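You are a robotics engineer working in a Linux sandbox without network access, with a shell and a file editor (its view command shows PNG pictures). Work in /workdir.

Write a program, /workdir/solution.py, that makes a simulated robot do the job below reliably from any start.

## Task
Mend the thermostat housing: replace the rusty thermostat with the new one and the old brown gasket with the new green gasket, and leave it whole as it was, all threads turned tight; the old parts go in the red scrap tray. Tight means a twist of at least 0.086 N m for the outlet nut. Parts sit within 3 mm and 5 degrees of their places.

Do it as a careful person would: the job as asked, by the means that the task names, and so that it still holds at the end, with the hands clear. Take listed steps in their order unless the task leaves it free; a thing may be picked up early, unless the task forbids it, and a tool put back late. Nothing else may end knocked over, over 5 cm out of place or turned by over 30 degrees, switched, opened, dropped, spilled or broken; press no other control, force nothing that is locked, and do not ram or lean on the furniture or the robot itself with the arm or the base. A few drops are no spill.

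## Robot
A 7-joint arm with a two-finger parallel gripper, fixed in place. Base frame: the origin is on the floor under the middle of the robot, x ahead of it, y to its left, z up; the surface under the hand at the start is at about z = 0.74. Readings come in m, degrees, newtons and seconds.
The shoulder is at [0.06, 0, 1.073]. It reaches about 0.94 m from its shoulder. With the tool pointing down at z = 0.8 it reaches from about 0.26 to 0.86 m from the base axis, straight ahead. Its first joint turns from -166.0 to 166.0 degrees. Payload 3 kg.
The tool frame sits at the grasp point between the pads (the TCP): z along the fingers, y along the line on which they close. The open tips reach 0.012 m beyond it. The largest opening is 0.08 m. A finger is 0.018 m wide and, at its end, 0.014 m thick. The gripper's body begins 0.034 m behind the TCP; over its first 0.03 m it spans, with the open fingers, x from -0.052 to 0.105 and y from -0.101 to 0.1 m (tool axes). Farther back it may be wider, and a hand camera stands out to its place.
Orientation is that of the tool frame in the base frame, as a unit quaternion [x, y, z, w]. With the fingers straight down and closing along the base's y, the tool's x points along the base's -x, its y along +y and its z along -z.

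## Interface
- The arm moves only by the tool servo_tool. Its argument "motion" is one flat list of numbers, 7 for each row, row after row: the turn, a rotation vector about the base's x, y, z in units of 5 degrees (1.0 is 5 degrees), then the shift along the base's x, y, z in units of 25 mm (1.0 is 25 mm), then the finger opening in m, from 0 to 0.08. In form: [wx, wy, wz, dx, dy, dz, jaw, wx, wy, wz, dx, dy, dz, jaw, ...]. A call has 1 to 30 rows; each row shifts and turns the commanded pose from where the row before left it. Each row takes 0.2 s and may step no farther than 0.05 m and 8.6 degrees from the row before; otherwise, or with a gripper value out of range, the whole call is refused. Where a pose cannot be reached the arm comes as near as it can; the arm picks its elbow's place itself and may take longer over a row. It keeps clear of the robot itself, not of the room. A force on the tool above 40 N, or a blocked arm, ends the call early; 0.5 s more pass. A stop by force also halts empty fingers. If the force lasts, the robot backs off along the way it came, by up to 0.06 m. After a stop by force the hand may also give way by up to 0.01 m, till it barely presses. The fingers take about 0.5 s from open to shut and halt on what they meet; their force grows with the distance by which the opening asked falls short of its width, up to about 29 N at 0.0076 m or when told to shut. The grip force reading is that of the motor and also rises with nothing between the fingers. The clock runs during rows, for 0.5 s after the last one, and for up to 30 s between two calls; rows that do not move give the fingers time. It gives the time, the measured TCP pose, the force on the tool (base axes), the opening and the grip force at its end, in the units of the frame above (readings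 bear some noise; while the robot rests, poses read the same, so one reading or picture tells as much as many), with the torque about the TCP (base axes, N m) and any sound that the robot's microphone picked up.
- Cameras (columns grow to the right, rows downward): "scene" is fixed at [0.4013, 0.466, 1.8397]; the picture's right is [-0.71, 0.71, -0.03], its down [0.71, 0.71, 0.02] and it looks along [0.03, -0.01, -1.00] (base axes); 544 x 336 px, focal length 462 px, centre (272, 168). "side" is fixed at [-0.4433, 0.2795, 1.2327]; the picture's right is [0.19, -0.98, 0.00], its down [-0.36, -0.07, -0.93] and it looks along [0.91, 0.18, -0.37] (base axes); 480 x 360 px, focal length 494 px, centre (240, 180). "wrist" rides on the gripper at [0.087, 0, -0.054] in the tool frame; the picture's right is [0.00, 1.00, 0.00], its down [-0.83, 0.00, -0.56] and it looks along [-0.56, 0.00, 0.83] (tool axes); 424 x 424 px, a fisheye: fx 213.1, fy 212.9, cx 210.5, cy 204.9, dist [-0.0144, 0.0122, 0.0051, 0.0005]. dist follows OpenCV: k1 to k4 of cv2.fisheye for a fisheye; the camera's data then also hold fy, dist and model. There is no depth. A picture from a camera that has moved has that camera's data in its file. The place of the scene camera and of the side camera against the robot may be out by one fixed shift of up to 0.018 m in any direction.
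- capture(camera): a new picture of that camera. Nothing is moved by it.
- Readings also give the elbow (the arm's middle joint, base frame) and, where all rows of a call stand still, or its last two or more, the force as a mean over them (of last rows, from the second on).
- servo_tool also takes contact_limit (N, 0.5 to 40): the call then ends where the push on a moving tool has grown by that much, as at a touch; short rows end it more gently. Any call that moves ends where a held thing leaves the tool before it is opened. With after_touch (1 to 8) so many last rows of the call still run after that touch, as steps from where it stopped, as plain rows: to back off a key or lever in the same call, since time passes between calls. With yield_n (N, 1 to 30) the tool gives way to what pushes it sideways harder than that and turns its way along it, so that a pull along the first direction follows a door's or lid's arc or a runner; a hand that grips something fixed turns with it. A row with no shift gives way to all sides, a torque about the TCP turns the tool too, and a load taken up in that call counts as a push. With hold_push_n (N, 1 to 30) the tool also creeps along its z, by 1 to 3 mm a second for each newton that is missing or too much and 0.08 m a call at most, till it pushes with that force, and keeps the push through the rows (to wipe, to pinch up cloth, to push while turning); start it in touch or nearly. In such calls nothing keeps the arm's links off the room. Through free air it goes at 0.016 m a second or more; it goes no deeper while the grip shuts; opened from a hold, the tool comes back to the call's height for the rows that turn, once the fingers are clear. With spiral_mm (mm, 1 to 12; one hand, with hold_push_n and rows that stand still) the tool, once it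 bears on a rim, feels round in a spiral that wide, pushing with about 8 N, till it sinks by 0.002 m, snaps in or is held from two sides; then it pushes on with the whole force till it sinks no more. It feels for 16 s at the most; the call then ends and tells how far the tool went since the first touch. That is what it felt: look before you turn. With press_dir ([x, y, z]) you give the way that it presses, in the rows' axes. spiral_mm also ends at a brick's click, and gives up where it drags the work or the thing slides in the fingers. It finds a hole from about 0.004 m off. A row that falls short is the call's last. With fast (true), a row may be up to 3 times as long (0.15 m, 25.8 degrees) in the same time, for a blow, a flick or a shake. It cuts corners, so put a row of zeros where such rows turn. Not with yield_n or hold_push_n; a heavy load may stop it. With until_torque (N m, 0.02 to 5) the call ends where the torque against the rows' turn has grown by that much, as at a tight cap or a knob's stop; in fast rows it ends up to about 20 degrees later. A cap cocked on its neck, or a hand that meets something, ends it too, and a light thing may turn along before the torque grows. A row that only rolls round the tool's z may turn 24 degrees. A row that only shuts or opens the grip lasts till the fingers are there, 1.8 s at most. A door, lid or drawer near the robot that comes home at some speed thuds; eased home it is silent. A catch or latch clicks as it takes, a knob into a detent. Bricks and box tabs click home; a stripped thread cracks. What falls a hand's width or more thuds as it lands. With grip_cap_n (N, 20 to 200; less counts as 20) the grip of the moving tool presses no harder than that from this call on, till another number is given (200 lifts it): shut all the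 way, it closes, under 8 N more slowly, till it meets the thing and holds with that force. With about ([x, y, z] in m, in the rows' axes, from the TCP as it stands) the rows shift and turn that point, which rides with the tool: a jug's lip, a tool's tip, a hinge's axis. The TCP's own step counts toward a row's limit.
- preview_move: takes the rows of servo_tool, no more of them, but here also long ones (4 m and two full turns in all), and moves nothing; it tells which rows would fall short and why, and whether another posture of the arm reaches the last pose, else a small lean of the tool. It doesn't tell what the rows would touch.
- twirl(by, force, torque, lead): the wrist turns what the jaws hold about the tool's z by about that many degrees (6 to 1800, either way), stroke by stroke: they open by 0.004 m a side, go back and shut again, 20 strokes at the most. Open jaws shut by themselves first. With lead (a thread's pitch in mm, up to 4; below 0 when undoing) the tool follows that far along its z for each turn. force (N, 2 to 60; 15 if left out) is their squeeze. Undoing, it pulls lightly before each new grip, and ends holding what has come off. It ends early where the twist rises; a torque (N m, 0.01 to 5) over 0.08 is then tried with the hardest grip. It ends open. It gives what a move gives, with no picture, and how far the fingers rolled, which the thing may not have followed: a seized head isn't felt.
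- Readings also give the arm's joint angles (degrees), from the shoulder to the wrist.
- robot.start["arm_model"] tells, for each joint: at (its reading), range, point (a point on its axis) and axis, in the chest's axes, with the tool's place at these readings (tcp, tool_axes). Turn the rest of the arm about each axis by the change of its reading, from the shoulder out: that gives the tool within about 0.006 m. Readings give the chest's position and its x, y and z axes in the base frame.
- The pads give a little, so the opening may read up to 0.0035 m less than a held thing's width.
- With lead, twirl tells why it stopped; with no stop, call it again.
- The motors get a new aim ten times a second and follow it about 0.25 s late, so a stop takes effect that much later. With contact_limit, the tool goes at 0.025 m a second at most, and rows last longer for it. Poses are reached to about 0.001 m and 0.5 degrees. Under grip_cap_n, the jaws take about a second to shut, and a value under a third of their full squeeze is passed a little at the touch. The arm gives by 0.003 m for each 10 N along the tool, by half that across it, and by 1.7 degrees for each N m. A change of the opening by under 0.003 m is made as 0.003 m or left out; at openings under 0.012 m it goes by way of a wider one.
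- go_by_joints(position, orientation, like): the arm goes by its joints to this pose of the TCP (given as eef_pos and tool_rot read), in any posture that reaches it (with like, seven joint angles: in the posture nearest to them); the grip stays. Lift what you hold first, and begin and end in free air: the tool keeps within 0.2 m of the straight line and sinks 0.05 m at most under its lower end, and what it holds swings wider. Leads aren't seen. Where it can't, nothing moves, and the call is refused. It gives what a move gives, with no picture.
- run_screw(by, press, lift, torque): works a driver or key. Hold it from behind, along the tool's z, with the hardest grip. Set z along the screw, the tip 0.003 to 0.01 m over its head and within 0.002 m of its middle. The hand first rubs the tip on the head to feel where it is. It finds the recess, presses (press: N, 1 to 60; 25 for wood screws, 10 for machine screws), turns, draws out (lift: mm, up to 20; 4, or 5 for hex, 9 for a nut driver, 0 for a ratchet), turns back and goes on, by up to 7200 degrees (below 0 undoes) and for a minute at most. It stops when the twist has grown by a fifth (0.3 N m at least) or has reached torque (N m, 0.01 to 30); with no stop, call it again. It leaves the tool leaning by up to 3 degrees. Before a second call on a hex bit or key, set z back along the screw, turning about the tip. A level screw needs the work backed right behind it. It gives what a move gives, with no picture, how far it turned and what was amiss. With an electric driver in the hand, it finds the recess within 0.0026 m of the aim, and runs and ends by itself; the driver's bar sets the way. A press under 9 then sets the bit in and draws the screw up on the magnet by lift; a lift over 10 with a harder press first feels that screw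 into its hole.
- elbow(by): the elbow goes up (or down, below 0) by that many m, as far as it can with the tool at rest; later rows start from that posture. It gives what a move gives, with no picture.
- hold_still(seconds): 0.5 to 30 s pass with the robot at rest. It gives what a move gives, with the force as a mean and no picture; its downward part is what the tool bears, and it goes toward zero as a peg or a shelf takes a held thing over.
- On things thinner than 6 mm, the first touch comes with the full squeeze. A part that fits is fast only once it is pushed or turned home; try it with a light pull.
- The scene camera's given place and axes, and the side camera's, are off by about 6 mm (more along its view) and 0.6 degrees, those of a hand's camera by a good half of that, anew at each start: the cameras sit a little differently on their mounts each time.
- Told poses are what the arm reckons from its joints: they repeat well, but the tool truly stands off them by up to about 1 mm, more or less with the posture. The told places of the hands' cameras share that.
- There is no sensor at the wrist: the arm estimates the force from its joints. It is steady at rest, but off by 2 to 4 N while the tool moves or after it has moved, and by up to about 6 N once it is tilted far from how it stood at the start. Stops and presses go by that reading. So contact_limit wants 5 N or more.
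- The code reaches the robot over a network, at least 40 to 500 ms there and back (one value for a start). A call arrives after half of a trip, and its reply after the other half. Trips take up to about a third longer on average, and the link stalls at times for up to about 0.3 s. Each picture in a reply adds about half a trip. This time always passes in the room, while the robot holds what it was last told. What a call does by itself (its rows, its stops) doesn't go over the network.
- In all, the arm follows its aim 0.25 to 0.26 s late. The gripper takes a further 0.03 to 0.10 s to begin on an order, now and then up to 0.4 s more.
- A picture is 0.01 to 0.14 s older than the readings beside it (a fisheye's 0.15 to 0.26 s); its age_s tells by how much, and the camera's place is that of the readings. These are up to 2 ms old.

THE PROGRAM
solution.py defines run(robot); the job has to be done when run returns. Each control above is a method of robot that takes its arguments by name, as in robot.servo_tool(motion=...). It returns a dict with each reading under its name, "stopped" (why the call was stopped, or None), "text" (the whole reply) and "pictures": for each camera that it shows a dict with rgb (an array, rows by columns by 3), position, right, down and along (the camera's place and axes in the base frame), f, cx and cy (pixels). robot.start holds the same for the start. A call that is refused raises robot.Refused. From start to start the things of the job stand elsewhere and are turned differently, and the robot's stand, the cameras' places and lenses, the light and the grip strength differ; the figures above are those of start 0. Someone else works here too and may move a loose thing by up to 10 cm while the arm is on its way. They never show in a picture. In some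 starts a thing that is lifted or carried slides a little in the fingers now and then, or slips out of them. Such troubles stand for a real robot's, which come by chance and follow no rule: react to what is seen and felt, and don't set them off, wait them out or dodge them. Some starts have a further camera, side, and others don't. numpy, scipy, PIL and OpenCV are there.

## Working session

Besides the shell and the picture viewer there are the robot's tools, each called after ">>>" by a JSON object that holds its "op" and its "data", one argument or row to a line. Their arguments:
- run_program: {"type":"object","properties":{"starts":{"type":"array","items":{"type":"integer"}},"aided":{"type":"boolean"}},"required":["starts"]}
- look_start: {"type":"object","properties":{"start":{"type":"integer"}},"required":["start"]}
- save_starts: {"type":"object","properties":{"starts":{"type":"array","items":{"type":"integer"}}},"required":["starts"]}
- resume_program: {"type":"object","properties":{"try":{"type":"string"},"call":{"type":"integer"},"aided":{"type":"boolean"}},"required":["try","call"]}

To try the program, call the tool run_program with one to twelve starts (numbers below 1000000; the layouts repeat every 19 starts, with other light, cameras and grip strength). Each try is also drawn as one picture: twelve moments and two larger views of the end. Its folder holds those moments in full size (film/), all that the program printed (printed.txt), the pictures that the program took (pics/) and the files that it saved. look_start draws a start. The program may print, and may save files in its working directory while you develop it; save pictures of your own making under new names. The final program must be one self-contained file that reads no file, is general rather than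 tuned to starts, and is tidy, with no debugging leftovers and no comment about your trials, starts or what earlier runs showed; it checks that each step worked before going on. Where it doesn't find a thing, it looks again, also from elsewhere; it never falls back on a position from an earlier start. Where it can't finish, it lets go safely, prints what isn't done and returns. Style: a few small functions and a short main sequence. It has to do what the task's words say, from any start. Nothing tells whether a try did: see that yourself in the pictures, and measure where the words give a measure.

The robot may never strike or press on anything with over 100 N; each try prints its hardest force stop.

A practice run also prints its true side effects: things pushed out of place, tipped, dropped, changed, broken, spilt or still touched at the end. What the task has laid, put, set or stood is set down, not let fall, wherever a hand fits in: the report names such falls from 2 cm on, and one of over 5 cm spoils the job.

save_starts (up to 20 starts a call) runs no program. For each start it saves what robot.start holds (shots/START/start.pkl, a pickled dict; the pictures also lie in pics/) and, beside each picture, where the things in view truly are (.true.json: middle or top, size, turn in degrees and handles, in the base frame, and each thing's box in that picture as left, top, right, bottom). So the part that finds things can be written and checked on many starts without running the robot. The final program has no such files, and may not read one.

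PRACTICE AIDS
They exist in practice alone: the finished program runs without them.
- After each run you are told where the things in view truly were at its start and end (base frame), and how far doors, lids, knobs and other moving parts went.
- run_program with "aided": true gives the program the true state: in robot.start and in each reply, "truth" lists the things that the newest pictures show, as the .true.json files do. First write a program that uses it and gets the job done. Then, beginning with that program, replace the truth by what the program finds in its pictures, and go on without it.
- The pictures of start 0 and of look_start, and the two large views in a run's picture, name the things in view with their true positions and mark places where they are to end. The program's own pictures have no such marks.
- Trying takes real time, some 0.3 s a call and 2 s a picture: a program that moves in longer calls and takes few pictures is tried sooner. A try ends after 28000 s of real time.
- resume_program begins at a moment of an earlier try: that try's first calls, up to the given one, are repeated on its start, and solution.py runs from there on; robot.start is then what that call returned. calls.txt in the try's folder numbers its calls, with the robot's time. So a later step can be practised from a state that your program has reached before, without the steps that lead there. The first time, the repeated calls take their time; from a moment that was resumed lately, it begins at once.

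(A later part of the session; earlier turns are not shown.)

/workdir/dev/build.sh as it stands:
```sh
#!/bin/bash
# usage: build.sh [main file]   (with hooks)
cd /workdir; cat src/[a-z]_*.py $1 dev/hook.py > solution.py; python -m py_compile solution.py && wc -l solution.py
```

```bash
cd /workdir; cat src/e_bench.py
```

```text
# ---------------------------------------------------------------- the bench

def surface_points(solid, spacing=0.012):
    """Points along the lines between a body's corners."""
    points = [solid.points]
    for start, end in itertools.combinations(solid.points, 2):
        points.append(np.linspace(start, end, int(np.linalg.norm(end - start) / spacing) + 2))
    points = np.vstack(points)
    points = points[solid.distance(points) > -0.5 * MM]
    return points[np.unique(np.round(points / (spacing / 2)), axis=0, return_index=True)[1]]


SKIN = {solid: surface_points(solid, 0.03 if solid is HAND[-1] else 0.012) for solid in HAND + FINGER}


def distance(bodies, others):
    """The least distance between two sets of placed solids, up to 0.03 m."""
    least = 0.03
    if bodies and others:
        ours, theirs = [np.array([(*apply(pose, body.middle), body.radius) for body, pose in group]) for group in (bodies, others)]
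        gaps = np.linalg.norm(ours[:, None, :3] - theirs[:, :3], axis=2) - ours[:, 3:] - theirs[:, 3]
        for i, j in np.argwhere(gaps < least):
            (one, here), (other, there) = bodies[i], others[j]
            across = inverse(there) @ here
            least = min(least, other.distance(apply(across, SKIN.get(one, one.points))).min(),
                        one.distance(apply(inverse(across), other.points)).min())
    return least


def placed(thing, pose):
    return [(solid, pose) for solid in thing.bulk]


# Where the hand stands for pictures of the whole bench, as x, y and yaw against the housing.
STATIONS = [[(-0.07, 0, 0), (-0.05, 0.22, 0), (-0.05, -0.25, 0)], [(0, -0.15, 120), (0, 0.1, 150), (0, 0.1, -70)],
            [(-0.2, -0.2, 0), (-0.2, 0, 0), (-0.2, 0.2, 0)]]


class Bench:
    """What is known of the bench: where each thing was last seen, what the hand holds, and how its camera sits."""

    GRID = 0.005

    def __init__(self, robot):
        self.arm = Arm(robot)
        self.mount = np.zeros(6)
        self.table = 0.74
        self.places = {}
        self.load = None
        self.corner, self.bare = None, None

    @property
    def housing(self):
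        return self.places[HOUSING]

    def seat(self, part):
        return self.housing @ SEATS[part]

    def seated(self, part):
        """Whether the part was last seen in its place on the housing."""
        if part not in self.places:
            return False
        off = inverse(self.seat(part)) @ self.places[part]
        turned = wrap(bearing(off[:3, 0]), part.period)
        return np.linalg.norm(off[:3, 3]) < 0.003 and tilt(off) < 4 and abs(turned) < 5

    def bodies(self, *but):
        return [body for thing, pose in self.places.items() if thing not in but for body in placed(thing, pose)]

    def room(self, hand, gap, *but):
        """How much room the hand has in that pose. The fingers need less than its body, so theirs counts fivefold."""
        others = self.bodies(*but)
        rooms = []
        for bodies, weight in (([(solid, hand) for solid in HAND], 1), (fingers(hand, gap, FINGER), 5)):
            lowest = min(apply(pose, solid.points)[:, 2].min() for solid, pose in bodies)
            rooms.append(weight * min(distance(bodies, others), lowest - self.table))
        return min(rooms)

    def passes(self, hand):
        """Whether the hand and its load can move through that pose well clear of everything."""
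        part, _, grip = self.load or (None, None, None)
        bodies = [(solid, hand) for solid in HAND] + fingers(hand, self.arm.held_width or self.arm.jaw, FINGER)
        others = self.bodies(part)
        if part:
            bodies += placed(part, hand @ grip)
        elif HOUSING in self.places and not self.seated(OUTLET):
            others += placed(OUTLET, raised(self.seat(OUTLET), 0.005))
        lowest = min(apply(pose, solid.points)[:, 2].min() for solid, pose in bodies)
        return self.arm.posture(hand)[1] > 9 and min(distance(bodies, others), lowest - self.table) > (0.025 if part else 0.018)

    def travel(self, goal):
        """Go to the goal through the air: a load no higher than it need be, the empty hand over all loose things."""
        arm = self.arm
        path = arm.between(arm.aim, goal, 0.02, 7.5)
        low = min(arm.aim[2, 3], goal[2, 3])
        if not self.load and np.linalg.norm((goal - arm.aim)[:2, 3]) > 0.03:
            low = max(low, self.table + 0.11)
        heights = np.array([next((z for z in np.arange(low, self.table + 0.3, 0.005)
                                  if self.passes(raised(pose, z - pose[2, 3]))), self.table + 0.3) for pose in path])
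        heights = ndimage.maximum_filter1d(heights, 3)
        heights[0], heights[-1] = max(heights[0], arm.aim[2, 3]), max(heights[-1], goal[2, 3])
        heights = np.minimum(np.maximum.accumulate(heights), np.maximum.accumulate(heights[::-1])[::-1])
        for i in [*range(1, len(path)), *range(len(path) - 1, 0, -1)]:
            heights[i - 1:i + 1] = np.maximum(heights[i - 1:i + 1], heights[i - 1:i + 1].max() - 0.02)
        stops = [raised(pose, z - pose[2, 3]) for pose, z in zip(path, heights)] + [goal]
        arm.run([row for stop in stops for row in arm.rows(stop, turn=8.4)])

    def look(self, hand=None):
        if hand is not None:
            self.travel(hand)
        return View(self.arm.picture(), self.mount, self.arm.pose, self.arm.gap)

    def overview(self, point, yaw, height=0.3):
        """A picture from high over a point, or from as near to it as the arm comes."""
        out = unit((point - self.arm.shoulder) * [1, 1, 0])
        for back in np.r_[np.arange(0, 0.4, 0.02), -np.arange(0, 0.2, 0.02)]:
            hand = hand_at([*(point - back * out)[:2], self.table + height], yaw)
            if self.arm.strain(hand) < np.inf and self.passes(hand):
                return self.look(hand)
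        return self.look()

    def overviews(self, stations):
        return [self.overview(apply(self.housing, (x, y, 0)), bearing(self.housing[:3, 0]) + turn) for x, y, turn in stations]

    def cells(self, points):
        """The indices of points in the map of the bare table."""
        index = np.rint((np.asarray(points)[..., :2] - self.corner) / self.GRID).astype(int)
        return tuple(np.moveaxis(index.clip(0, len(self.bare) - 1), -1, 0))

    def map_table(self, views):
        """Note where any of the views shows bare table."""
        self.corner = self.housing[:2, 3] - 0.7
        steps = np.arange(0, 1.4, self.GRID)
        points = np.array([(*(self.corner + step), self.table) for step in itertools.product(steps, steps)])
        bare = np.zeros(len(points), bool)
        for view in views:
            pixels = view.project(points)
            shown = view.shows(pixels)
            bare[shown] |= view.mask(is_table)[tuple(np.rint(pixels[shown]).astype(int).T[::-1])]
        patches = ndimage.label(ndimage.binary_opening(bare.reshape(len(steps), -1), iterations=2))[0]
        self.bare = patches == np.bincount(patches[patches > 0]).argmax()

    def find_leaflet(self):
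        """The leaflet's foot is a long straight edge behind the housing, with bare table before it and beside it."""
        span = np.linspace(-0.2, 0.2, 21)
        before = [(-0.008, y, 0) for y in span] + [(x, y, 0) for x in (0.01, 0.02, 0.03) for y in (-0.22, 0.22)]
        behind = [(x, y, 0) for x in (0.008, 0.04) for y in span]
        shifts = apply(self.housing, [(x, y, 0) for x in np.arange(0.07, 0.4, 0.005) for y in np.arange(-0.4, 0.4, 0.01)])
        most = 0.6
        for yaw in bearing(self.housing[:3, 0]) + np.arange(-44, 45, 2):
            clear, covered = [self.bare[self.cells(shifts[:, None] + apply(frame(yaw=yaw), points))].mean(axis=1)
                              for points in (before, behind)]
            score = clear - covered - 0.3 * np.linalg.norm(shifts - self.housing[:3, 3], axis=1) + 0.1
            if score.max() > most:
                most, self.places[LEAFLET] = score.max(), frame(shifts[score.argmax()], yaw)

    def free_spots(self, part, near, space):
        """Points on the bare table with about that much space round them, each with a cost, the best first."""
        spots = apply(self.housing, [(x, y, 0) for x in np.arange(-0.3, 0.16, 0.02) for y in np.arange(-0.44, 0.45, 0.02)])
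        spaces = self.GRID * ndimage.distance_transform_edt(self.bare)[self.cells(spots)]
        for thing, pose in self.places.items():
            if thing is not part and thing is not LEAFLET:
                rim = apply(pose, thing.points)[:, :2]
                keep_off = 0.03 if thing in (NEW_GASKET, NEW_THERMOSTAT) else 0.0
                spaces = np.minimum(spaces, cKDTree(rim).query(spots[:, :2])[0] - keep_off)
        costs = np.linalg.norm(spots - near, axis=1) + 5 * (space - spaces).clip(0)
        costs += 5 * (np.abs(np.linalg.norm((spots - self.arm.shoulder)[:, :2], axis=1) - 0.59) - 0.13).clip(0)
        return [(costs[i] - costs.min(), spots[i]) for i in costs.argsort()[:12] if spaces[i] > part.radius + 0.01]

    def sightings(self, thing, views, last=None, within=9.0):
        """The poses in which the views may show the thing, as (match, pose), the best first."""
        screens = self.bodies(thing)
        starts = [] if last is None else [last]
        if thing in SEATS:
            starts.append(self.seat(thing))
        yaw = 0.0 if last is None else bearing(last[:3, 0])
        for view in views:
            for pixel in blobs(thing, view, self.table, screens):
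                for level in self.levels(view, pixel, screens):
                    point = view.on_level(pixel, level)
                    if np.linalg.norm(point[:2]) < 1.1 and (last is None or np.linalg.norm(point - last[:3, 3]) < within):
                        starts += guesses(thing, view, pixel, level, yaw)
        found = []
        for start in starts:
            showing = [view for view in views if view.shows(view.project(apply(start, [thing.middle])))[0]]
            if not showing:
                continue
            rise, lean = (0, 0) if thing in (TRAY, REST) else (1, 1) if len(showing) == 1 else (5, 8 if tilt(start) > 5 else 3)
            match, pose = track(thing.shape, start, showing, (8, 8, rise, lean, lean, 8), screens, (7, 4, 2, 2))
            match *= min(max(colour_share(thing, pose, view) for view in showing) / 0.3, 1)
            if thing.foot(pose) > self.table - 0.008 and not self.twin_at(thing, pose):
                found.append((match + 0.03 * (start is last) - 0.05 * (len(views) - len(showing)), pose))
        return sorted(found, key=lambda entry: -entry[0])

    def twin_at(self, thing, pose):
        """Whether another thing of the same build is known to be there."""
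        return any(np.linalg.norm(apply(at, other.middle) - apply(pose, thing.middle)) < 0.012
                   for other, at in self.places.items() if other is not thing and abs(other.radius - thing.radius) < MM)

    def levels(self, view, pixel, screens):
        """The heights on which something seen at this pixel may rest: the table, or what stands in the way."""
        point = view.on_level(pixel, self.table)[None]
        leaflet = placed(LEAFLET, self.places[LEAFLET]) if LEAFLET in self.places else []
        if view.blocked(point, leaflet + view.fingers)[0] < 0.93:
            return []
        rise = (view.pose[2, 3] - self.table) * max(1 - view.blocked(point, screens)[0], 0)
        return [self.table, self.table + rise] if rise > 0.006 else [self.table + rise]

    def viewpoints(self, thing, pose):
        """Two poses of the hand from which its camera sees the thing from near by and from different sides."""
        middle, top = apply(pose, thing.middle), apply(pose, thing.points)[:, 2].max()
        low = max(top, self.table + 0.065)
        out = middle - self.arm.shoulder
        options = []
        for turn in range(-90, 181, 30):
            offsets = itertools.product((0.03, 0.05, 0.08, 0.12, 0.16), (0, 0.04, 0.08, 0.14))
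            for cost, lift, back in sorted((z + x * (2.5 if abs(turn) > 30 else 0.6), z, x) for z, x in offsets):
                hand = hand_at([*(middle[:2] - back * unit(out[:2])), low + lift], bearing(out) + turn)
                if self.arm.strain(hand) < np.inf and self.passes(hand):
                    eye = apply(hand, (0.087, 0, -0.054))
                    hidden = any(body.entry(apply(inverse(at), eye), apply(inverse(at), [[*middle[:2], top]]))[0] < 0.9
                                 for body, at in self.bodies(thing) + fingers(hand, self.arm.jaw, FINGER))
                    options.append((cost + 0.2 * hidden + 2e-4 * abs(turn - self.arm.twist(self.arm.aim)), turn, hand))
                    break
        if not options:
            return []
        first = min(options, key=lambda option: option[0])
        second = min(options, key=lambda option: option[0] + 2e-3 * max(90 - abs(option[1] - first[1]), 0))
        return [first[2], second[2]]

    def inspect(self, thing, pose, trust=0.0):
        """Look at the thing closely from two sides and follow it if it has moved. None if it is not about there.

        Right at the given pose its match may fall short by `trust`.
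        """
        for bonus in (trust, 0, 0):
            self.places[thing] = pose
            views = [self.look(hand) for hand in self.viewpoints(thing, pose)]
            match, seen = (self.sightings(thing, views, pose, 0.06) + [(0, pose)])[0]
            if thing is NEW_THERMOSTAT and match > thing.sure - 0.2:
                better, seen = best(track(thing.shape, seen @ frame(yaw=spin), views, (1, 1, 1, 2, 2, 10), self.bodies(thing),
                                          (4, 2, 2)) for spin in range(0, thing.period, 20))
                match = max(match, better)
            if match + bonus * (apart(seen, pose) < 0.004) > thing.sure and apart(seen, pose) < 0.04:
                self.places[thing] = self.squared(thing, seen, pose)
                return self.places[thing]
            match, pose = (self.sightings(thing, views[-1:], pose, 0.2) + [(0, pose)])[0]
            if match < thing.sure - 0.1:
                break
        del self.places[thing]
        return None

    def squared(self, thing, pose, last):
        """Of the thing's look-alike turns take that nearest the last, and set it level if it stands so."""
        yaw = bearing(pose[:3, 0])
        like = bearing(last[:3, 0]) + wrap(yaw - bearing(last[:3, 0]), thing.period)
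        if tilt(pose) > min(LEANS, 0.2 / thing.radius):
            return pose @ frame(yaw=like - yaw) if tilt(pose) < LEANS else pose
        level = frame((0, 0, self.table if abs(pose[2, 3] - self.table) < 0.003 else pose[2, 3]), like)
        level[:2, 3] = (apply(pose, thing.middle) - apply(level, thing.middle))[:2]
        return level

    def find(self, thing):
        """The thing's pose: where it was last, or else where a search finds it."""
        if thing not in self.places:
            return self.search(thing, self.housing[:3, 3])
        last = self.places[thing]
        self.arm.move(jaw=0.08 if self.room(self.arm.aim, 0.08) > 0.02 else None)
        pose = self.inspect(thing, last, 0.15)
        return self.search(thing, last[:3, 3]) if pose is None else pose

    def search(self, thing, near):
        """Look for the thing from above, first round a point and then all over the bench."""
        out = bearing(near - self.arm.shoulder)
        for stations in [None, *STATIONS]:
            views = self.overviews(stations) if stations else [self.overview(near, out + turn, 0.2) for turn in (0, 120)]
            tried = []
            for match, guess in self.sightings(thing, views):
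                if match > thing.sure - 0.15 and len(tried) < 3 and all(apart(guess, other) > 0.03 for other in tried):
                    tried.append(guess)
                    if self.inspect(thing, guess) is not None:
                        return self.places[thing]
        raise Stuck(f'the {thing.name} was not found')


def find_housing(bench):
    """Find the blue plate in the first pictures, or else by a sweep, and confirm it from above."""
    arm = bench.arm
    hints = [hint for picture in arm.robot.start['pictures'].values() for hint in bench.sightings(HOUSING, [View(picture)])]
    points = [pose[:3, 3] for match, pose in sorted(hints, key=lambda hint: -hint[0])[:2] if match > 0.35]
    for point in points + [0.65 * heading(yaw) for yaw in (0, 45, 90, -45, -90)]:
        out = bearing(point - arm.shoulder)
        for match, pose in bench.sightings(HOUSING, [bench.overview(point - 0.07 * heading(out), out)])[:1]:
            if match > 0.45:
                out = bearing(pose[:3, 3] - arm.shoulder)
                return frame([*pose[:2, 3], bench.table], out + wrap(bearing(pose[:3, 0]) - out, 180))
    raise Stuck('the housing was not found')


def calibrate(bench, views):
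    """Find the housing's pose and the camera's true place on the hand together, from the plate, nuts, neck and pads."""
    start = bench.housing
    marks = [(HOUSING.shape, np.eye(4), HOUSING), (OUTLET.shape[1:], SEATS[OUTLET], OUTLET),
             *[(part.shape, SEATS[part], part) for part in NUTS.values()]]
    sights = []
    for i, view in enumerate(views):
        def camera(numbers, view=view):
            return inverse(view.mounted(numbers[6:12]))

        def housing(numbers, i=i):
            return nudged(start, numbers[:6] + np.r_[numbers[12 + 3 * i:15 + 3 * i], 0, 0, 0])

        sights += [(view, shape, lambda x, at=at, camera=camera, housing=housing: camera(x) @ housing(x) @ at,
                    view.fingers + bench.bodies(thing)) for shape, at, thing in marks]
        sights += [(view, pad, lambda x, at=at, camera=camera: camera(x) @ at, [])
                   for pad, at in fingers(view.hand, view.gap, [PAD])]
    spread = [0.01, 0.01, 0.002, 0, 0, 3] + [0.0035] * 3 + [0.35] * 3 + [0.2 * MM] * 3 * len(views)
    numbers, match = fit_edges(sights, spread, (14, 9, 5, 3, 2, 2))
    if match < 0.5:
        raise Stuck('the housing does not look as it should')
    bench.mount = numbers[6:12]
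    for view in views:
        view.pose = view.mounted(bench.mount)
    return nudged(start, numbers[:6])


def survey(bench):
    """Find the housing exactly, the other things roughly, and where the table is bare."""
    def note(housing):
        bench.places[HOUSING], bench.table = housing, housing[2, 3]
        bench.places.update({part: bench.seat(part) for part in (OLD_THERMOSTAT, OLD_GASKET, OUTLET, *NUTS.values())})

    note(find_housing(bench))
    bench.arm.move(jaw=0.03)
    wide = bench.overviews(STATIONS[0])
    bench.map_table(wide)
    bench.find_leaflet()
    close = [bench.look(bench.housing @ hand_at((0, y, 0.19), yaw, pitch))
             for y, yaw, pitch in ((0.03, -75, -10), (0, 0, 0), (-0.03, 90, -15), (0, 165, 0))]
    note(calibrate(bench, close + wide))
    bench.map_table(wide + close)
    bench.find_leaflet()
    for thing in (TRAY, REST, NEW_GASKET, NEW_THERMOSTAT):
        for match, pose in bench.sightings(thing, wide)[:1]:
            if match > thing.sure - 0.15:
                bench.places[thing] = bench.squared(thing, pose, pose)
    for thing in (TRAY, NEW_GASKET, NEW_THERMOSTAT):
        if thing not in bench.places:
            bench.find(thing)
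```

```bash
cd /workdir; sed -n 1,330p src/f_job.py
```

```text
# ---------------------------------------------------------------- picking and placing

class Hold:
    """A way to hold a part, in mm: the point between the fingertips and how high they stay over its foot.

    `turns` are the hand's yaws against the part; without them the part is round there and may lie in any way.
    At a cost, the hand may be off them by one of the `skews`.
    """

    def __init__(self, point, floor, opening, width, turns=None, skews=(0,)):
        self.point, self.turns, self.skews = MM * np.array(point, float), turns, skews
        self.floor, self.opening, self.width = MM * floor, MM * opening, MM * width

    def hand(self, point, turn, pitch):
        """The hand round that point, with the part's foot at height zero."""
        hand = hand_at(point, turn, pitch) @ frame((0, 0, -0.006))
        return raised(hand, max(self.floor - apply(hand, box((-9, 9), [0], [12]))[:, 2].min(), 0))

    def hands(self, part, pose):
        """The poses in which the hand can hold the part where it is, each with a cost."""
        foot = frame((0, 0, part.foot(pose)))
        if self.turns and tilt(pose) < (45 if self is TAB else LEANS):
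            base, turns = pose, self.turns
        elif self.turns is None and LEANS < tilt(pose) < 180 - LEANS:
            base, turns = foot, bearing(pose[:3, 2]) + np.array([0, 180])
        elif self.turns is None and (tilt(pose) > LEANS or self is RIM):
            base, turns = foot, range(0, 360, 30)
        else:
            return []
        point = apply(inverse(base) @ pose, self.point)
        return [(0.002 * abs(pitch) + 0.015 * abs(skew), base @ self.hand(point, turn + skew, pitch))
                for turn, skew, pitch in itertools.product(turns, self.skews, PITCHES)]


PITCHES = (0, -15, 15, -23, 23, 30, 38, 45, 50)
SKEWS = (0, -10, 10, -20, 20)
TAB = Hold((-55.6, 0, 10.5), 4.5, 18, 2.4, (90, -90), SKEWS)
BRIDGE, RIM = Hold((0, 0, 44), 38, 30, 11.5, (0, 180)), Hold((0, 0, 29), 2, 68, 53, None, SKEWS)
FLATS, COLLAR = Hold((0, 0, 9), 4, 24, 12.4, range(0, 360, 60), (0, -15, 15, 30)), Hold((0, 0, 3), 1.6, 26, 16, None, SKEWS)
NECK, LYING_NECK = Hold((0, 0, 51), 40, 55, 34, range(0, 360, 30)), Hold((0, 0, 52), 2, 55, 34)
HOLDS = {OLD_GASKET: [TAB], NEW_GASKET: [TAB], OLD_THERMOSTAT: [RIM, BRIDGE], NEW_THERMOSTAT: [BRIDGE, RIM],
         OUTLET: [NECK, LYING_NECK], **{part: [FLATS, COLLAR] for part in NUTS.values()}}


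def cheapest(options, price):
    """The option with the least price, as (price, ...), or None. Each starts with a lower bound, and these rise."""
    choice, least = None, np.inf
    for option in options:
        if option[0] >= least - 0.02:
            break
        cost = price(*option)
        if cost < least:
            choice, least = (cost, *option[1:]), cost
    return choice


def awkwardness(bench, hand, hold, part):
    """The cost of a pose of the hand: small where it has room, endless where it has none or is out of reach."""
    strain, room = bench.arm.strain(hand), 1.0
    for height in (0, 0.025, 0.05):
        if strain == np.inf or tilt(hand) < 128 or room < 0.003:
            return np.inf
        room = min(room, bench.room(raised(hand, height), hold.opening, part))
    return np.inf if room < 0.003 else strain + 15 * max(0.015 - room, 0)


def plan_put(bench, part, hold, grip, goal):
    """The best of a goal's poses of the hand, as (cost, hand). For any grip, a goal gives them by rising cost."""
    return cheapest(goal(grip), lambda cost, hand: cost + awkwardness(bench, hand, hold, part))


def plan_pick(bench, part, goal):
    """The best way to take the part so that it can be put at the goal, as (cost, hand, hold, cost of the hold)."""
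    pose, options = bench.places[part], []
    for rank, hold in enumerate(HOLDS[part]):
        for cost, hand in hold.hands(part, pose):
            cost += 0.1 * rank + 0.1 * (hold is NECK) * (1 - abs(hand[:3, 1] @ pose[:3, 1])) + bench.arm.strain(hand)
            if cost < np.inf:
                options.append((cost + next(iter(goal(inverse(hand) @ pose)), [np.inf])[0], hand, hold, cost))

    def price(_, hand, hold, cost):
        cost += awkwardness(bench, hand, hold, part)
        return cost if cost == np.inf else cost + (plan_put(bench, part, hold, inverse(hand) @ pose, goal) or [np.inf])[0]

    return cheapest(sorted(options, key=lambda option: option[0]), price)


def on_seat(bench, part):
    turns = (0, 180) if part is NEW_THERMOSTAT else (0,)
    return lambda grip: [(0, bench.seat(part) @ frame(yaw=turn) @ inverse(grip)) for turn in turns]


def on_spots(part, spots, fits=lambda pose: True):
    """The goal of setting a part down on one of the (cost, point) spots: upright, or else leaning across the arm."""
    ways = list(itertools.product(range(0, 360, 30), PITCHES))
    hands = np.array([hand_at((0, 0, 0), yaw, pitch) for yaw, pitch in ways])
    tips = (box((-9, 9), [0], [12]) @ hands[:, 2, :3].T).min(axis=0)
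    points = np.reshape([point for _, point in spots], (-1, 3))
    base = np.add.outer([0.001 * abs(pitch) for _, pitch in ways], [cost for cost, _ in spots])

    def goal(grip):
        poses = hands @ grip
        costs = base + 0.57 * np.arccos(poses[:, 2, 2:3].clip(-1, 1)) + 0.3 * np.abs(poses[:, :2, 2] @ unit(points[:, :2]).T)
        for i, j in zip(*np.unravel_index(costs.argsort(axis=None), costs.shape)):
            under = apply(poses[i], part.middle * [1, 1, 0.5])
            shift = points[j] - [*under[:2], min(part.foot(poses[i]), tips[i] - 0.0025)]
            if fits(moved(poses[i], shift)):
                yield costs[i, j], moved(hands[i], shift)
    return goal


def aside(bench, part):
    """The goal of setting a part down where there is room round it; the new thermostat rather in its rest."""
    near = bench.places[part][:3, 3] if part in (NEW_GASKET, NEW_THERMOSTAT) else apply(bench.housing, (-0.15, 0, 0))
    on_table = on_spots(part, bench.free_spots(part, near, max(0.07 + part.radius, 0.12)))
    if part is not NEW_THERMOSTAT or REST not in bench.places:
        return on_table
    in_rest = on_spots(part, [(0, bench.places[REST][:3, 3] + 0.014 * UP)], lambda pose: tilt(pose) < 22)
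    return lambda grip: itertools.chain(in_rest(grip), ((cost + 1, hand) for cost, hand in on_table(grip)))


def lies_in_tray(bench, part, pose, margin=0.0):
    inside = np.abs(apply(inverse(bench.places[TRAY]) @ pose, part.points)[:, :2]) < np.array([0.077, 0.107]) - margin
    return inside.all() and part.foot(pose) < bench.table + 0.015


def in_tray(bench, part):
    """The goal of setting an old part down in the tray, clear of its walls and of the other one."""
    others = bench.bodies(part, TRAY)
    spots = [(0.0, apply(bench.places[TRAY], (x, y, 0.004))) for x in np.linspace(-0.036, 0.036, 5) for y in np.linspace(-0.066, 0.066, 7)]
    if part is OLD_GASKET:
        spots = [(2 * (0.045 - apply(inverse(bench.places[TRAY]), spot)[1]), spot) for _, spot in spots]
        return on_spots(part, spots, lambda pose: lies_in_tray(bench, part, pose, 0.012))
    spots = [(20 * max(0.015 - distance(placed(part, frame(spot)), others), 0) + np.linalg.norm(spot - bench.places[TRAY][:3, 3]), spot)
             for _, spot in spots]
    return on_spots(part, spots, lambda pose: lies_in_tray(bench, part, pose, 0.012))


def in_hand(bench, spread=(0.5, 0.5, 6, 1, 2, 1)):
    """See how the part sits in the fingers; it may have sunk, swung or spun between them. Returns the view."""
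    part, hold, grip = bench.load
    view = bench.look()
    pose, screens = view.hand @ grip, bench.bodies(part)
    match, seen = track(part.shape, pose, [view], spread, screens, (12, 7, 4, 2, 2) if spread[2] > 2 else (4, 2, 2), view.hand)
    if match < 0.5:
        starts = [raised(view.hand @ frame(pitch=swing) @ frame(yaw=spin) @ grip, -sunk * MM)
                  for sunk, swing, spin in itertools.product((0, 6, 12), range(-36, 37, 12), (0, -15, 15))]
        better, other = best(track(part.shape, start, [view], (3, 0.5, 4, 1, 6, 8), screens, (10, 5, 3, 2), view.hand)
                             for start in starts)
        match, seen = best([(match, seen), (better - 0.1, other)])
    if match > 0.3:
        bench.load = part, hold, inverse(view.hand) @ seen
    return view


def grasp(bench, part, hold, pose):
    """Shut the fingers on a part that is at this pose."""
    arm = bench.arm
    arm.move(jaw=0.0)
    if abs(arm.gap - hold.width) > 0.0008 + 0.2 * hold.width:
        arm.release(hold.opening)
        raise Mishap(f'the fingers missed the {part.name}')
    arm.held_width, bench.load = arm.gap, (part, hold, inverse(arm.pose) @ pose)


def reach_down(bench, hand, hold, part):
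    """Bring the open fingers down round a part, feeling for anything in their way."""
    arm = bench.arm
    arm.move(jaw=hold.opening)
    over = apply(bench.places[part], part.points)[:, 2].max() + 0.02 - hand[2, 3]
    bench.travel(raised(hand, over))
    arm.settle()
    if arm.touch(hand, 0.003) and apart(arm.pose, hand) > 0.002:
        raise Mishap(f'the fingers met something on their way to the {part.name}')
    arm.settle()


def pick(bench, part, hand, hold):
    pose = bench.places[part]
    on_studs = part is OUTLET and apart(pose, bench.seat(OUTLET)) < 0.008
    reach_down(bench, hand, hold, part)
    grasp(bench, part, hold, pose)
    in_hand(bench, (1, 1, 0.3, 0.5, 0.5, 2))
    for gasket in (OLD_GASKET, NEW_GASKET):
        if on_studs and bench.seated(gasket):
            shed(bench, gasket)
    bench.arm.move(raised(hand, 0.028), step=0.005)


def shed(bench, gasket):
    """Hold the outlet just off its seat, still on the studs, till the gasket no longer clings to it."""
    arm, seat = bench.arm, bench.seat(gasket)
    arm.move(raised(arm.aim, 0.012), step=0.003)
    for _ in range(12):
        arm.wait(8)
        view = bench.look()
        screens = bench.bodies(gasket, OUTLET) + placed(OUTLET, view.hand @ bench.load[2])
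        down, up = [track(gasket.shape, raised(seat, z), [view], [1] * 6, screens, (4, 2, 2))[0] for z in (0, 0.012)]
        if down > up:
            return


def hover(bench, goal):
    """Carry the part over its goal, planning anew if it has shifted in the fingers. Returns the pose it is to get."""
    for _ in range(4):
        part, hold, grip = bench.load
        plan = plan_put(bench, part, hold, grip, goal)
        if plan is None:
            raise Mishap(f'there is no room to set the {part.name} down')
        over = next((z for z in np.arange(0.02, 0.15, 0.004) if bench.passes(raised(plan[1], z))), 0.06)
        bench.travel(raised(plan[1], over))
        view = in_hand(bench)
        if np.abs(bench.load[2] - grip).max() < 0.06 and apart(bench.load[2], grip) < 0.008:
            break
    target = plan[1] @ grip
    if part is NEW_GASKET:
        screens = placed(part, view.hand @ bench.load[2])
        match, housing = track(HOUSING.shape, bench.housing, [view], (1, 1, 0, 0, 0, 0.3), screens, (3, 2, 2))
        target = housing @ inverse(bench.housing) @ target if match > 0.6 else target
    return target


def lower(bench, goal):
    """Carry the part to its goal and lower it till it touches. Returns how high over the goal it then is."""
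    arm, part, target = bench.arm, bench.load[0], hover(bench, goal)
    hand, others = target @ inverse(bench.load[2]), bench.bodies(part)
    free = next(z for z in np.arange(0.006, 0.5, 0.002) if distance(placed(part, raised(target, z)), others) > 0.005)
    if not arm.touch(raised(hand, free), 0.004):
        arm.settle()
        arm.touch(raised(hand, -0.003))
    if arm.pose[2, 3] - hand[2, 3] > 0.0025:
        in_hand(bench)
    return (arm.pose @ bench.load[2] - target)[2, 3]


def let_go(bench):
    part, hold, grip = bench.load
    bench.places[part], bench.load = bench.arm.pose @ grip, None
    bench.arm.release(hold.opening)
    bench.arm.move(raised(bench.arm.aim, 0.035), step=0.012)


def put(bench, goal, within):
    """Set the held part down at the goal; where it stops too high, lift it and try again."""
    for _ in range(5):
        if lower(bench, goal) < within:
            return let_go(bench)
        bench.arm.move(raised(bench.arm.aim, 0.012), step=0.004)
    raise Mishap(f'the {bench.load[0].name} does not go down into its place')


def take(bench, part, goal):
    """Pick the part up so that it can go to the goal. Where no grip allows that, set it aside instead and return False."""
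    plan = plan_pick(bench, part, goal)
    if plan is not None:
        pick(bench, part, *plan[1:3])
        return True
    goal = aside(bench, part)
    plan = plan_pick(bench, part, goal)
    if plan is None:
        raise Stuck(f'the {part.name} lies where the hand cannot take it')
    pick(bench, part, *plan[1:3])
    put(bench, goal, 0.012)
    return False


def back_off(bench, height):
    """Let go and lift the hand to that height over the table."""
    arm = bench.arm
    arm.release(min(max(arm.jaw, arm.gap + 0.01), 0.08))
    arm.move(raised(arm.aim, max(bench.table + height - arm.aim[2, 3], 0.02)), step=0.02)


def recover(bench):
    """After a mishap: stand a part that is still held aside, or back off and search for one that was lost."""
    arm = bench.arm
    if arm.held_width:
        return put(bench, aside(bench, bench.load[0]), 0.012)
    near, lost, bench.load = arm.pose[:3, 3], bench.load and bench.load[0], None
    bench.places.pop(lost, None)
    with contextlib.suppress(Mishap):
        back_off(bench, 0.2)
    arm.unwind(bench.table + 0.3)
    if lost:
        arm.move(jaw=0.08)
        bench.search(lost, near)


def persist(bench, step, *arguments):
    """Repeat a step until it reports that its work is done, recovering from any mishap."""
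    trouble = None
    for _ in range(12):
        try:
            if trouble:
                recover(bench)
            trouble = None
            if step(bench, *arguments):
                return
        except Mishap as mishap:
            trouble = mishap
    raise Stuck(trouble or 'it failed again and again')


# ---------------------------------------------------------------- the nuts

THREAD = 1.25 * MM / 6  # a nut's travel in one stroke of 60 degrees
STROKES = 37  # about so many strokes lie between the start of the thread and the seat


def nut_hand(bench, side, turn, strokes):
    """The hand round a nut that is so many strokes above its seat. It leans outward, clear of the outlet's neck."""
    return raised(bench.seat(NUTS[side]), strokes * THREAD) @ FLATS.hand(FLATS.point, 90 + turn, 15 * side)


def stroke(bench, side, way, strokes, stops=(1,)):
    """Shut the fingers on the nut and turn it by 60 degrees, up (way 1) or down (way -1) its thread.

    Returns the gaps between the fingers at those shares of the stroke.
    """
    arm = bench.arm
    rows, gaps = arm.correction() + arm.rows(jaw=0.0), []
    for share in stops:
        rows += arm.rows(nut_hand(bench, side, way * (60 * share - 30), strokes + way * share), turn=20)
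        arm.run(rows, fast=True)
        rows, gaps = [], gaps + [arm.gap]
        if arm.gap < FLATS.width / 2:
            raise Mishap('the nut is not on its stud')
    return gaps
```

```bash
cd /workdir; sed -n 331,800p src/f_job.py
```

```text
def regrip(bench, side, way, strokes):
    arm = bench.arm
    arm.run(arm.rows(jaw=FLATS.opening) + arm.rows(nut_hand(bench, side, -30 * way, strokes), turn=20), fast=True)


def comes_off(bench):
    """Pull lightly on the nut. If it is still on its thread, ease off again."""
    arm = bench.arm
    start, height = arm.aim, arm.pose[2, 3]
    arm.move(raised(start, 0.005))
    if arm.pose[2, 3] - height > 0.0028:
        return True
    arm.move(start)
    return False


def unscrew(bench, side, strokes):
    """Turn a nut off its stud and keep hold of it."""
    nut = NUTS[side]
    reach_down(bench, nut_hand(bench, side, -30, strokes), FLATS, nut)
    for count in range(strokes, STROKES + 15):
        stroke(bench, side, 1, min(count, STROKES - 1))
        height = min(count + 1, STROKES)
        bench.places[nut] = raised(bench.seat(nut), height * THREAD)
        if count >= STROKES - 6 and comes_off(bench):
            grip = inverse(nut_hand(bench, side, 30, 0)) @ bench.seat(nut) @ frame(yaw=120)
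            bench.arm.held_width, bench.load = FLATS.width, (nut, FLATS, grip)
            return bench.arm.move(raised(bench.arm.aim, 0.015), step=0.005)
        regrip(bench, side, 1, min(height, STROKES - 1))
    raise Mishap('the nut does not come off')


def on_stud(bench, side):
    """The goal of holding a nut on the tip of its stud, with the hand ready to turn it down."""
    ready = nut_hand(bench, side, 30, STROKES)

    def goal(grip):
        tip = raised(bench.seat(NUTS[side]), STROKES * THREAD)
        hands = [tip @ frame(yaw=turn) @ inverse(grip) for turn in range(0, 360, 60)]
        return [(0, hand) for hand in hands if np.abs(hand - ready)[:3, :3].max() < 0.15]
    return goal


def start_thread(bench, side):
    """Press the held nut on the stud's tip and turn it till a pull no longer lifts it."""
    arm = bench.arm
    for _ in range(6):
        if lower(bench, on_stud(bench, side)) < 0.0025:
            axis = frame(apply(arm.aim @ bench.load[2], (0, 0, 0)))
            start = raised(arm.pose, -0.0015)
            arm.run([row for turn in range(0, 61, 6) for row in arm.rows(axis @ frame(yaw=-turn) @ inverse(axis) @ start)])
            arm.move(raised(arm.aim, 0.0015))
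            if not comes_off(bench):
                bench.places[NUTS[side]], bench.load, arm.held_width = arm.pose @ bench.load[2], None, 0.0
                return
        arm.move(raised(arm.aim, 0.012), step=0.004)
    raise Mishap('the nut does not take its thread')


def run_down(bench, side, strokes):
    """Turn a nut down till, in two strokes running, it stands fast and its corners wedge the fingers apart."""
    flats, wedged = FLATS.width, 0
    for count in range(strokes, -15, -1):
        regrip(bench, side, -1, max(count, 1))
        gaps = stroke(bench, side, -1, max(count, 1), (0.5, 1))
        bench.places[NUTS[side]] = raised(bench.seat(NUTS[side]), max(count - 1, 0) * THREAD)
        flats = min(flats, *gaps)
        wedged = wedged + 1 if max(gaps) > flats + 0.0008 else 0
        if wedged == 2:
            bench.arm.release(FLATS.opening)
            return bench.arm.move(raised(bench.arm.aim, 0.03), step=0.012)
    raise Mishap('the nut does not come tight')


def strokes_up(bench, side):
    """How many strokes above its seat the nut is seen on its stud; None if it is elsewhere."""
    at = apply(inverse(bench.seat(NUTS[side])), bench.find(NUTS[side])[:3, 3])
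    if np.linalg.norm(at[:2]) > 0.004 or at[2] > 0.012 or tilt(bench.places[NUTS[side]]) > LEANS:
        return None
    return 0 if at[2] < 0.0015 else min(int(at[2] / THREAD), STROKES - 1)


# ---------------------------------------------------------------- the steps
# Each looks first, returns True if its work is done, and otherwise has a go at it.

def take_off_nut(bench, side):
    strokes = strokes_up(bench, side)
    if strokes is None:
        return off_housing(bench, NUTS[side])
    unscrew(bench, side, strokes)
    put(bench, aside(bench, NUTS[side]), 0.012)


def off_housing(bench, part):
    pose = bench.places[part]
    if part.foot(pose) < bench.table + 0.05:
        return True
    goal = aside(bench, part)
    if take(bench, part, goal):
        put(bench, goal, 0.012)


def take_off_outlet(bench):
    bench.find(OUTLET)
    return off_housing(bench, OUTLET)


def scrap(bench, part):
    bench.find(TRAY)
    if lies_in_tray(bench, part, bench.find(part), -0.013):
        return True
    goal = in_tray(bench, part)
    if take(bench, part, goal):
        put(bench, goal, 0.012)


def take_out(bench, part):
    """Scrap an old part. If that fails once it is out of the housing, the work goes on and it gets another try at the end."""
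    try:
        return scrap(bench, part)
    except Stuck:
        if part in bench.places and part.foot(bench.places[part]) > bench.table + 0.03:
            raise
        return True


def fit(bench, part):
    bench.find(part)
    if bench.seated(part):
        return True
    if take(bench, part, on_seat(bench, part)):
        put(bench, on_seat(bench, part), 0.003)


def fit_nut(bench, side):
    strokes = strokes_up(bench, side)
    if strokes is not None:
        reach_down(bench, nut_hand(bench, side, 30, strokes), FLATS, NUTS[side])
    elif take(bench, NUTS[side], on_stud(bench, side)):
        start_thread(bench, side)
        strokes = STROKES - 1
    else:
        return False
    run_down(bench, side, strokes)
    strokes = strokes_up(bench, side)
    if strokes is not None and strokes >= 12:
        unscrew(bench, side, strokes)
        put(bench, aside(bench, NUTS[side]), 0.012)
    return strokes is not None and strokes < 12


STEPS = [('take off the left nut', take_off_nut, 1), ('take off the right nut', take_off_nut, -1),
         ('take off the water outlet', take_off_outlet),
         ('take out the old gasket', take_out, OLD_GASKET), ('take out the rusty thermostat', take_out, OLD_THERMOSTAT),
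         ('fit the new thermostat', fit, NEW_THERMOSTAT), ('fit the new gasket', fit, NEW_GASKET),
         ('fit the water outlet', fit, OUTLET),
         ('fit and tighten the left nut', fit_nut, 1), ('fit and tighten the right nut', fit_nut, -1),
         ('leave the old gasket in the tray', scrap, OLD_GASKET),
         ('leave the rusty thermostat in the tray', scrap, OLD_THERMOSTAT)]


def withdraw(bench):
    """Set down what the hand still holds, if need be right where it is, and lift the hand clear."""
    arm = bench.arm
    carry_on = contextlib.suppress(Mishap, Stuck, arm.robot.Refused)
    with carry_on:
        if arm.held_width:
            recover(bench)
    with carry_on:
        if arm.held_width:
            arm.touch(raised(arm.aim, bench.table - arm.aim[2, 3]), 0.004)
    with carry_on:
        back_off(bench, 0.25)


def run(robot):
    bench, steps = Bench(robot), list(STEPS)
    try:
        survey(bench)
        while steps:
            persist(bench, *steps[0][1:])
            steps.pop(0)
        print('The thermostat and the gasket are replaced, both nuts are tight and the old parts lie in the tray.')
    except (Stuck, Mishap, robot.Refused) as trouble:
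        print(f'Stopped: {trouble}. Not done:', '; '.join(step[0] for step in steps))
    withdraw(bench)
```

```bash
cd /workdir; dev/build.sh; cat dev/hook.py; cat dev/lg.sh; cat dev/mc.py; cat tmp/mc1.py; nproc
```

```text
1580 solution.py


# ======== development hooks (not part of the final program)
import pickle as _pk, time as _t, traceback as _tb
_LOG = open('log.txt', 'w'); _S = dict(n=0, calls=0, depth=0, clock=0, truth=None, bench=None)
def _log(*a): print('%4d %6.1f' % (_S['calls'], _S['clock']), ' ' * _S['depth'], *a, file=_LOG, flush=True)
def _f(x):
    if isinstance(x, np.ndarray) and x.shape == (4, 4):
        t = tilt(x)
        return '<%.1f %.1f %.1f y%.1f t%.1f>' % (*(x[:3, 3] * 1000), bearing(x[:3, 0]), t)
    if isinstance(x, Thing): return x.name.replace(' ', '_')
    if isinstance(x, View): return 'v%d' % getattr(x, 'n', -1)
    if isinstance(x, (float, np.floating)): return '%.4g' % x
    if isinstance(x, (list, tuple)): return '[' + ' '.join(_f(y) for y in x[:4]) + (' ..%d' % len(x) if len(x) > 4 else '') + ']'
    if isinstance(x, np.ndarray): return _f(list(x.ravel()))
    if isinstance(x, (str, int, bool, type(None), np.bool_)): return str(x)
    return ''
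def _trace(owner, name, enter=True):
    fn = getattr(owner, name) if owner else globals()[name]
    def wrapped(*a, **k):
        args = ' '.join(_f(x) for x in a)
        if enter: _log('>', name, args)
        _S['depth'] += 1; t = _t.process_time()
        try: r = fn(*a, **k)
        except Exception as e:
            _S['depth'] -= 1; _log('!', name, type(e).__name__, e); raise
        _S['depth'] -= 1
        if r is not None or not enter: _log('=', name, '' if enter else args, '->', _f(r), '(%.1fs)' % (_t.process_time() - t))
        return r
    if owner: setattr(owner, name, wrapped)
    else: globals()[name] = wrapped
_look = Bench.look
def _look2(self, hand=None):
    v = _look(self, hand); v.n = _S['n']; _S['n'] += 1; _S['bench'] = self
    _pk.dump(dict(pictures={'wrist': _S['pic']}, reading={k: x for k, x in self.arm.read.items() if k != 'pictures'}, truth=_S['truth'] or [], mount=self.mount, table=self.table, call=_S['calls'], jaw=self.arm.jaw, width=self.arm.held_width,
                  places={t.name: p for t, p in self.places.items()}, load=self.load and (self.load[0].name, self.load[2])), open('v%d.pkl' % v.n, 'wb'))
    _log('look', 'v%d' % v.n, _f(self.arm.pose), 'gap', self.arm.gap)
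    return v
Bench.look = _look2
class _Robot:
    def __init__(s, r): s.r = r; s.start = r.start; s.Refused = r.Refused
    def __getattr__(s, name):
        def call(**k):
            r = getattr(s.r, name)(**k); _S['calls'] += 1; _S['clock'] = r.get('clock', _S['clock']); _S['truth'] = r.get('truth')
            if name == 'capture': _S['pic'] = list(r['pictures'].values())[0]
            odd = [l for l in r['text'].split('\n') if any(w in l for w in ('sound', 'short', 'reach', 'hear', 'limit'))]
            if r['stopped'] or odd: _log('  stop:', (r['stopped'] or '')[:70], r.get('eef_pos'), 'F', r.get('wrist_force'), 'gap', r.get('finger_gap'), *[l[:150] for l in odd if l not in (r['stopped'] or '')])
            elif 'wrist_force' in r and np.abs(r['wrist_force']).max() > 14: _log('  force:', r['eef_pos'], r['wrist_force'])
            return r
        return call
for _n in ('sightings',): _trace(Bench, _n, False)
for _n in ('search', 'inspect'): _trace(Bench, _n)
for _n in ('find_housing', 'calibrate', 'survey', 'pick', 'put', 'lower', 'unscrew', 'start_thread', 'run_down', 'shed', 'recover', 'take_off_nut', 'take_off_outlet', 'scrap', 'withdraw', 'fit', 'fit_nut'):
    if _n in globals(): _trace(None, _n)
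for _n in ('plan_pick', 'comes_off', 'strokes_up'):
    if _n in globals(): _trace(None, _n, False)
_ih = in_hand
_tr = track
def track(*a, **k):
    r = _tr(*a, **k); _S.setdefault('m', []).append(r[0]); return r
def in_hand(bench, *spread):
    g = bench.load[2]; _S['m'] = []; v = _ih(bench, *spread); d = bench.load[2] @ inverse(g)
    _log('in_hand match %.2f' % _S['m'][0], 'wide %.2f' % max(_S['m'][1:]) if len(_S['m']) > 1 else '', 'shift', (1000 * (bench.load[2] - g)[:3, 3]).round(1), 'turn', Rot.from_matrix(d[:3, :3]).as_rotvec(degrees=True).round(1))
    return v
_st = stroke
def stroke(bench, side, way, strokes, *more):
    a = bench.arm; e = (1000 * (a.pose - a.aim)[:3, 3]).round(1); r = _st(bench, side, way, strokes, *more)
    _log('.stroke', strokes, r, 'e0', e, 'e1', (1000 * (a.pose - a.aim)[:3, 3]).round(1), 'gap', a.gap, 'F', a.read['wrist_force'], 'J7', a.read['joint angles'][6])
    return r
STEPS = [(s[0], globals()[s[1].__name__], *s[2:]) for s in STEPS]
_run = run
def run(robot):
    try: _run(_Robot(robot))
    except Exception: _log(_tb.format_exc()); print('CRASH', _tb.format_exc()[-300:])
    b = _S['bench']
    if b: _pk.dump(dict(bare=b.bare, corner=b.corner, mount=b.mount, places={t.name: p for t, p in b.places.items()}), open('bench.pkl', 'wb'))
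    _log('end')
#!/bin/bash
# compact log: lg.sh RUN [from call] [lines] [width]
awk -v a=${2:-0} '$1>=a' /workdir/runs/$1/log.txt | grep -v -E "\.stroke|look v|> (inspect|lower|put)|comes_off -> False" | sed -e 's/   */ /g' -e 's/stopped in row/row/' -e 's/the force on the tool changed by as much as was/touch/' | cut -c1-${4:-190} | head -${3:-80}
exec(open('/workdir/dev/vt.py').read())
import re,time
def view_at(run,pattern):
    L=open(f'/workdir/runs/{run}/log.txt').read().split('\n')
    for i,l in enumerate(L):
        if re.search(pattern,l):
            for k in L[i:]:
                m=re.search(r'look v(\d+)',k)
                if m: return load(f'/workdir/runs/{run}/v{m[1]}.pkl')
def trial(b,part,goal):
    if plan_pick(b,part,goal) is not None: return 'direct'
    return 'aside' if plan_pick(b,part,aside(b,part)) is not None else 'NONE'
def scatter(b,part,home,rng,lie,reach=(0.04,0.10)):
    for _ in range(200):
        c=apply(home,part.middle)+rng.uniform(*reach)*heading(rng.uniform(0,360))
        p=part.resting(frame(yaw=rng.uniform(0,360),pitch=lie[0],spin=rng.uniform(*lie[1])),b.table); p[:2,3]+=(c-apply(p,part.middle))[:2]
        others=b.bodies(part)
        if distance(placed(part,p),others)>0.002 and min(o.distance(apply(inverse(at)@p,[part.middle]))[0] for o,at in others)>0.002 and b.bare[b.cells(c)]: return p
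exec(open('/workdir/dev/mc.py').read())
import collections
rng=np.random.default_rng(1)
kind=sys.argv[1]; N=int(sys.argv[2])
pat,part,lie={'g':('> fit +new_gasket',NEW_GASKET,(0,(0,1))),'t':('> fit +new_thermostat',NEW_THERMOSTAT,(0,(0,1))),'tt':('> fit +new_thermostat',NEW_THERMOSTAT,(61,(0,180))),'o':('> fit +water',OUTLET,(0,(0,1))),'ol':('> fit +water',OUTLET,(106,(-1,1))),'n':('> fit_nut +1',NUTS[1],(0,(0,1))),'nl':('> fit_nut +1',NUTS[1],(100,(30,31))),'nu':('> fit_nut +1',NUTS[1],(180,(0,1)))}[kind]
tot=collections.Counter(); t0=time.time()
for run in sorted(os.path.basename(r) for r in glob.glob('runs/015_start*'))+['014_start0','014_start5','014_start18']:
    v=view_at(run,pat)
    if v is None: continue
    b=bench_of(v); home=b.places[part]; bad=[]
    for i in range(N):
        p=scatter(b,part,home,rng,lie)
        if p is None: continue
        b.places[part]=p; r=trial(b,part,on_stud(b,1) if kind[0]=='n' else on_seat(b,part)); tot[r]+=1
        if r=='NONE':
            c=apply(p,part.middle); near=min((distance(placed(part,p),placed(t,q)),t.name) for t,q in b.places.items() if t is not part)
            bad.append('(R%.2f %s %.0f)'%(np.linalg.norm((c-b.arm.shoulder)[:2]),near[1][-6:] if near[0]<0.03 else '',near[0]*1000))
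    if bad: print(run,len(bad),*bad[:6])
print(kind,dict(tot),round(time.time()-t0))
2
```

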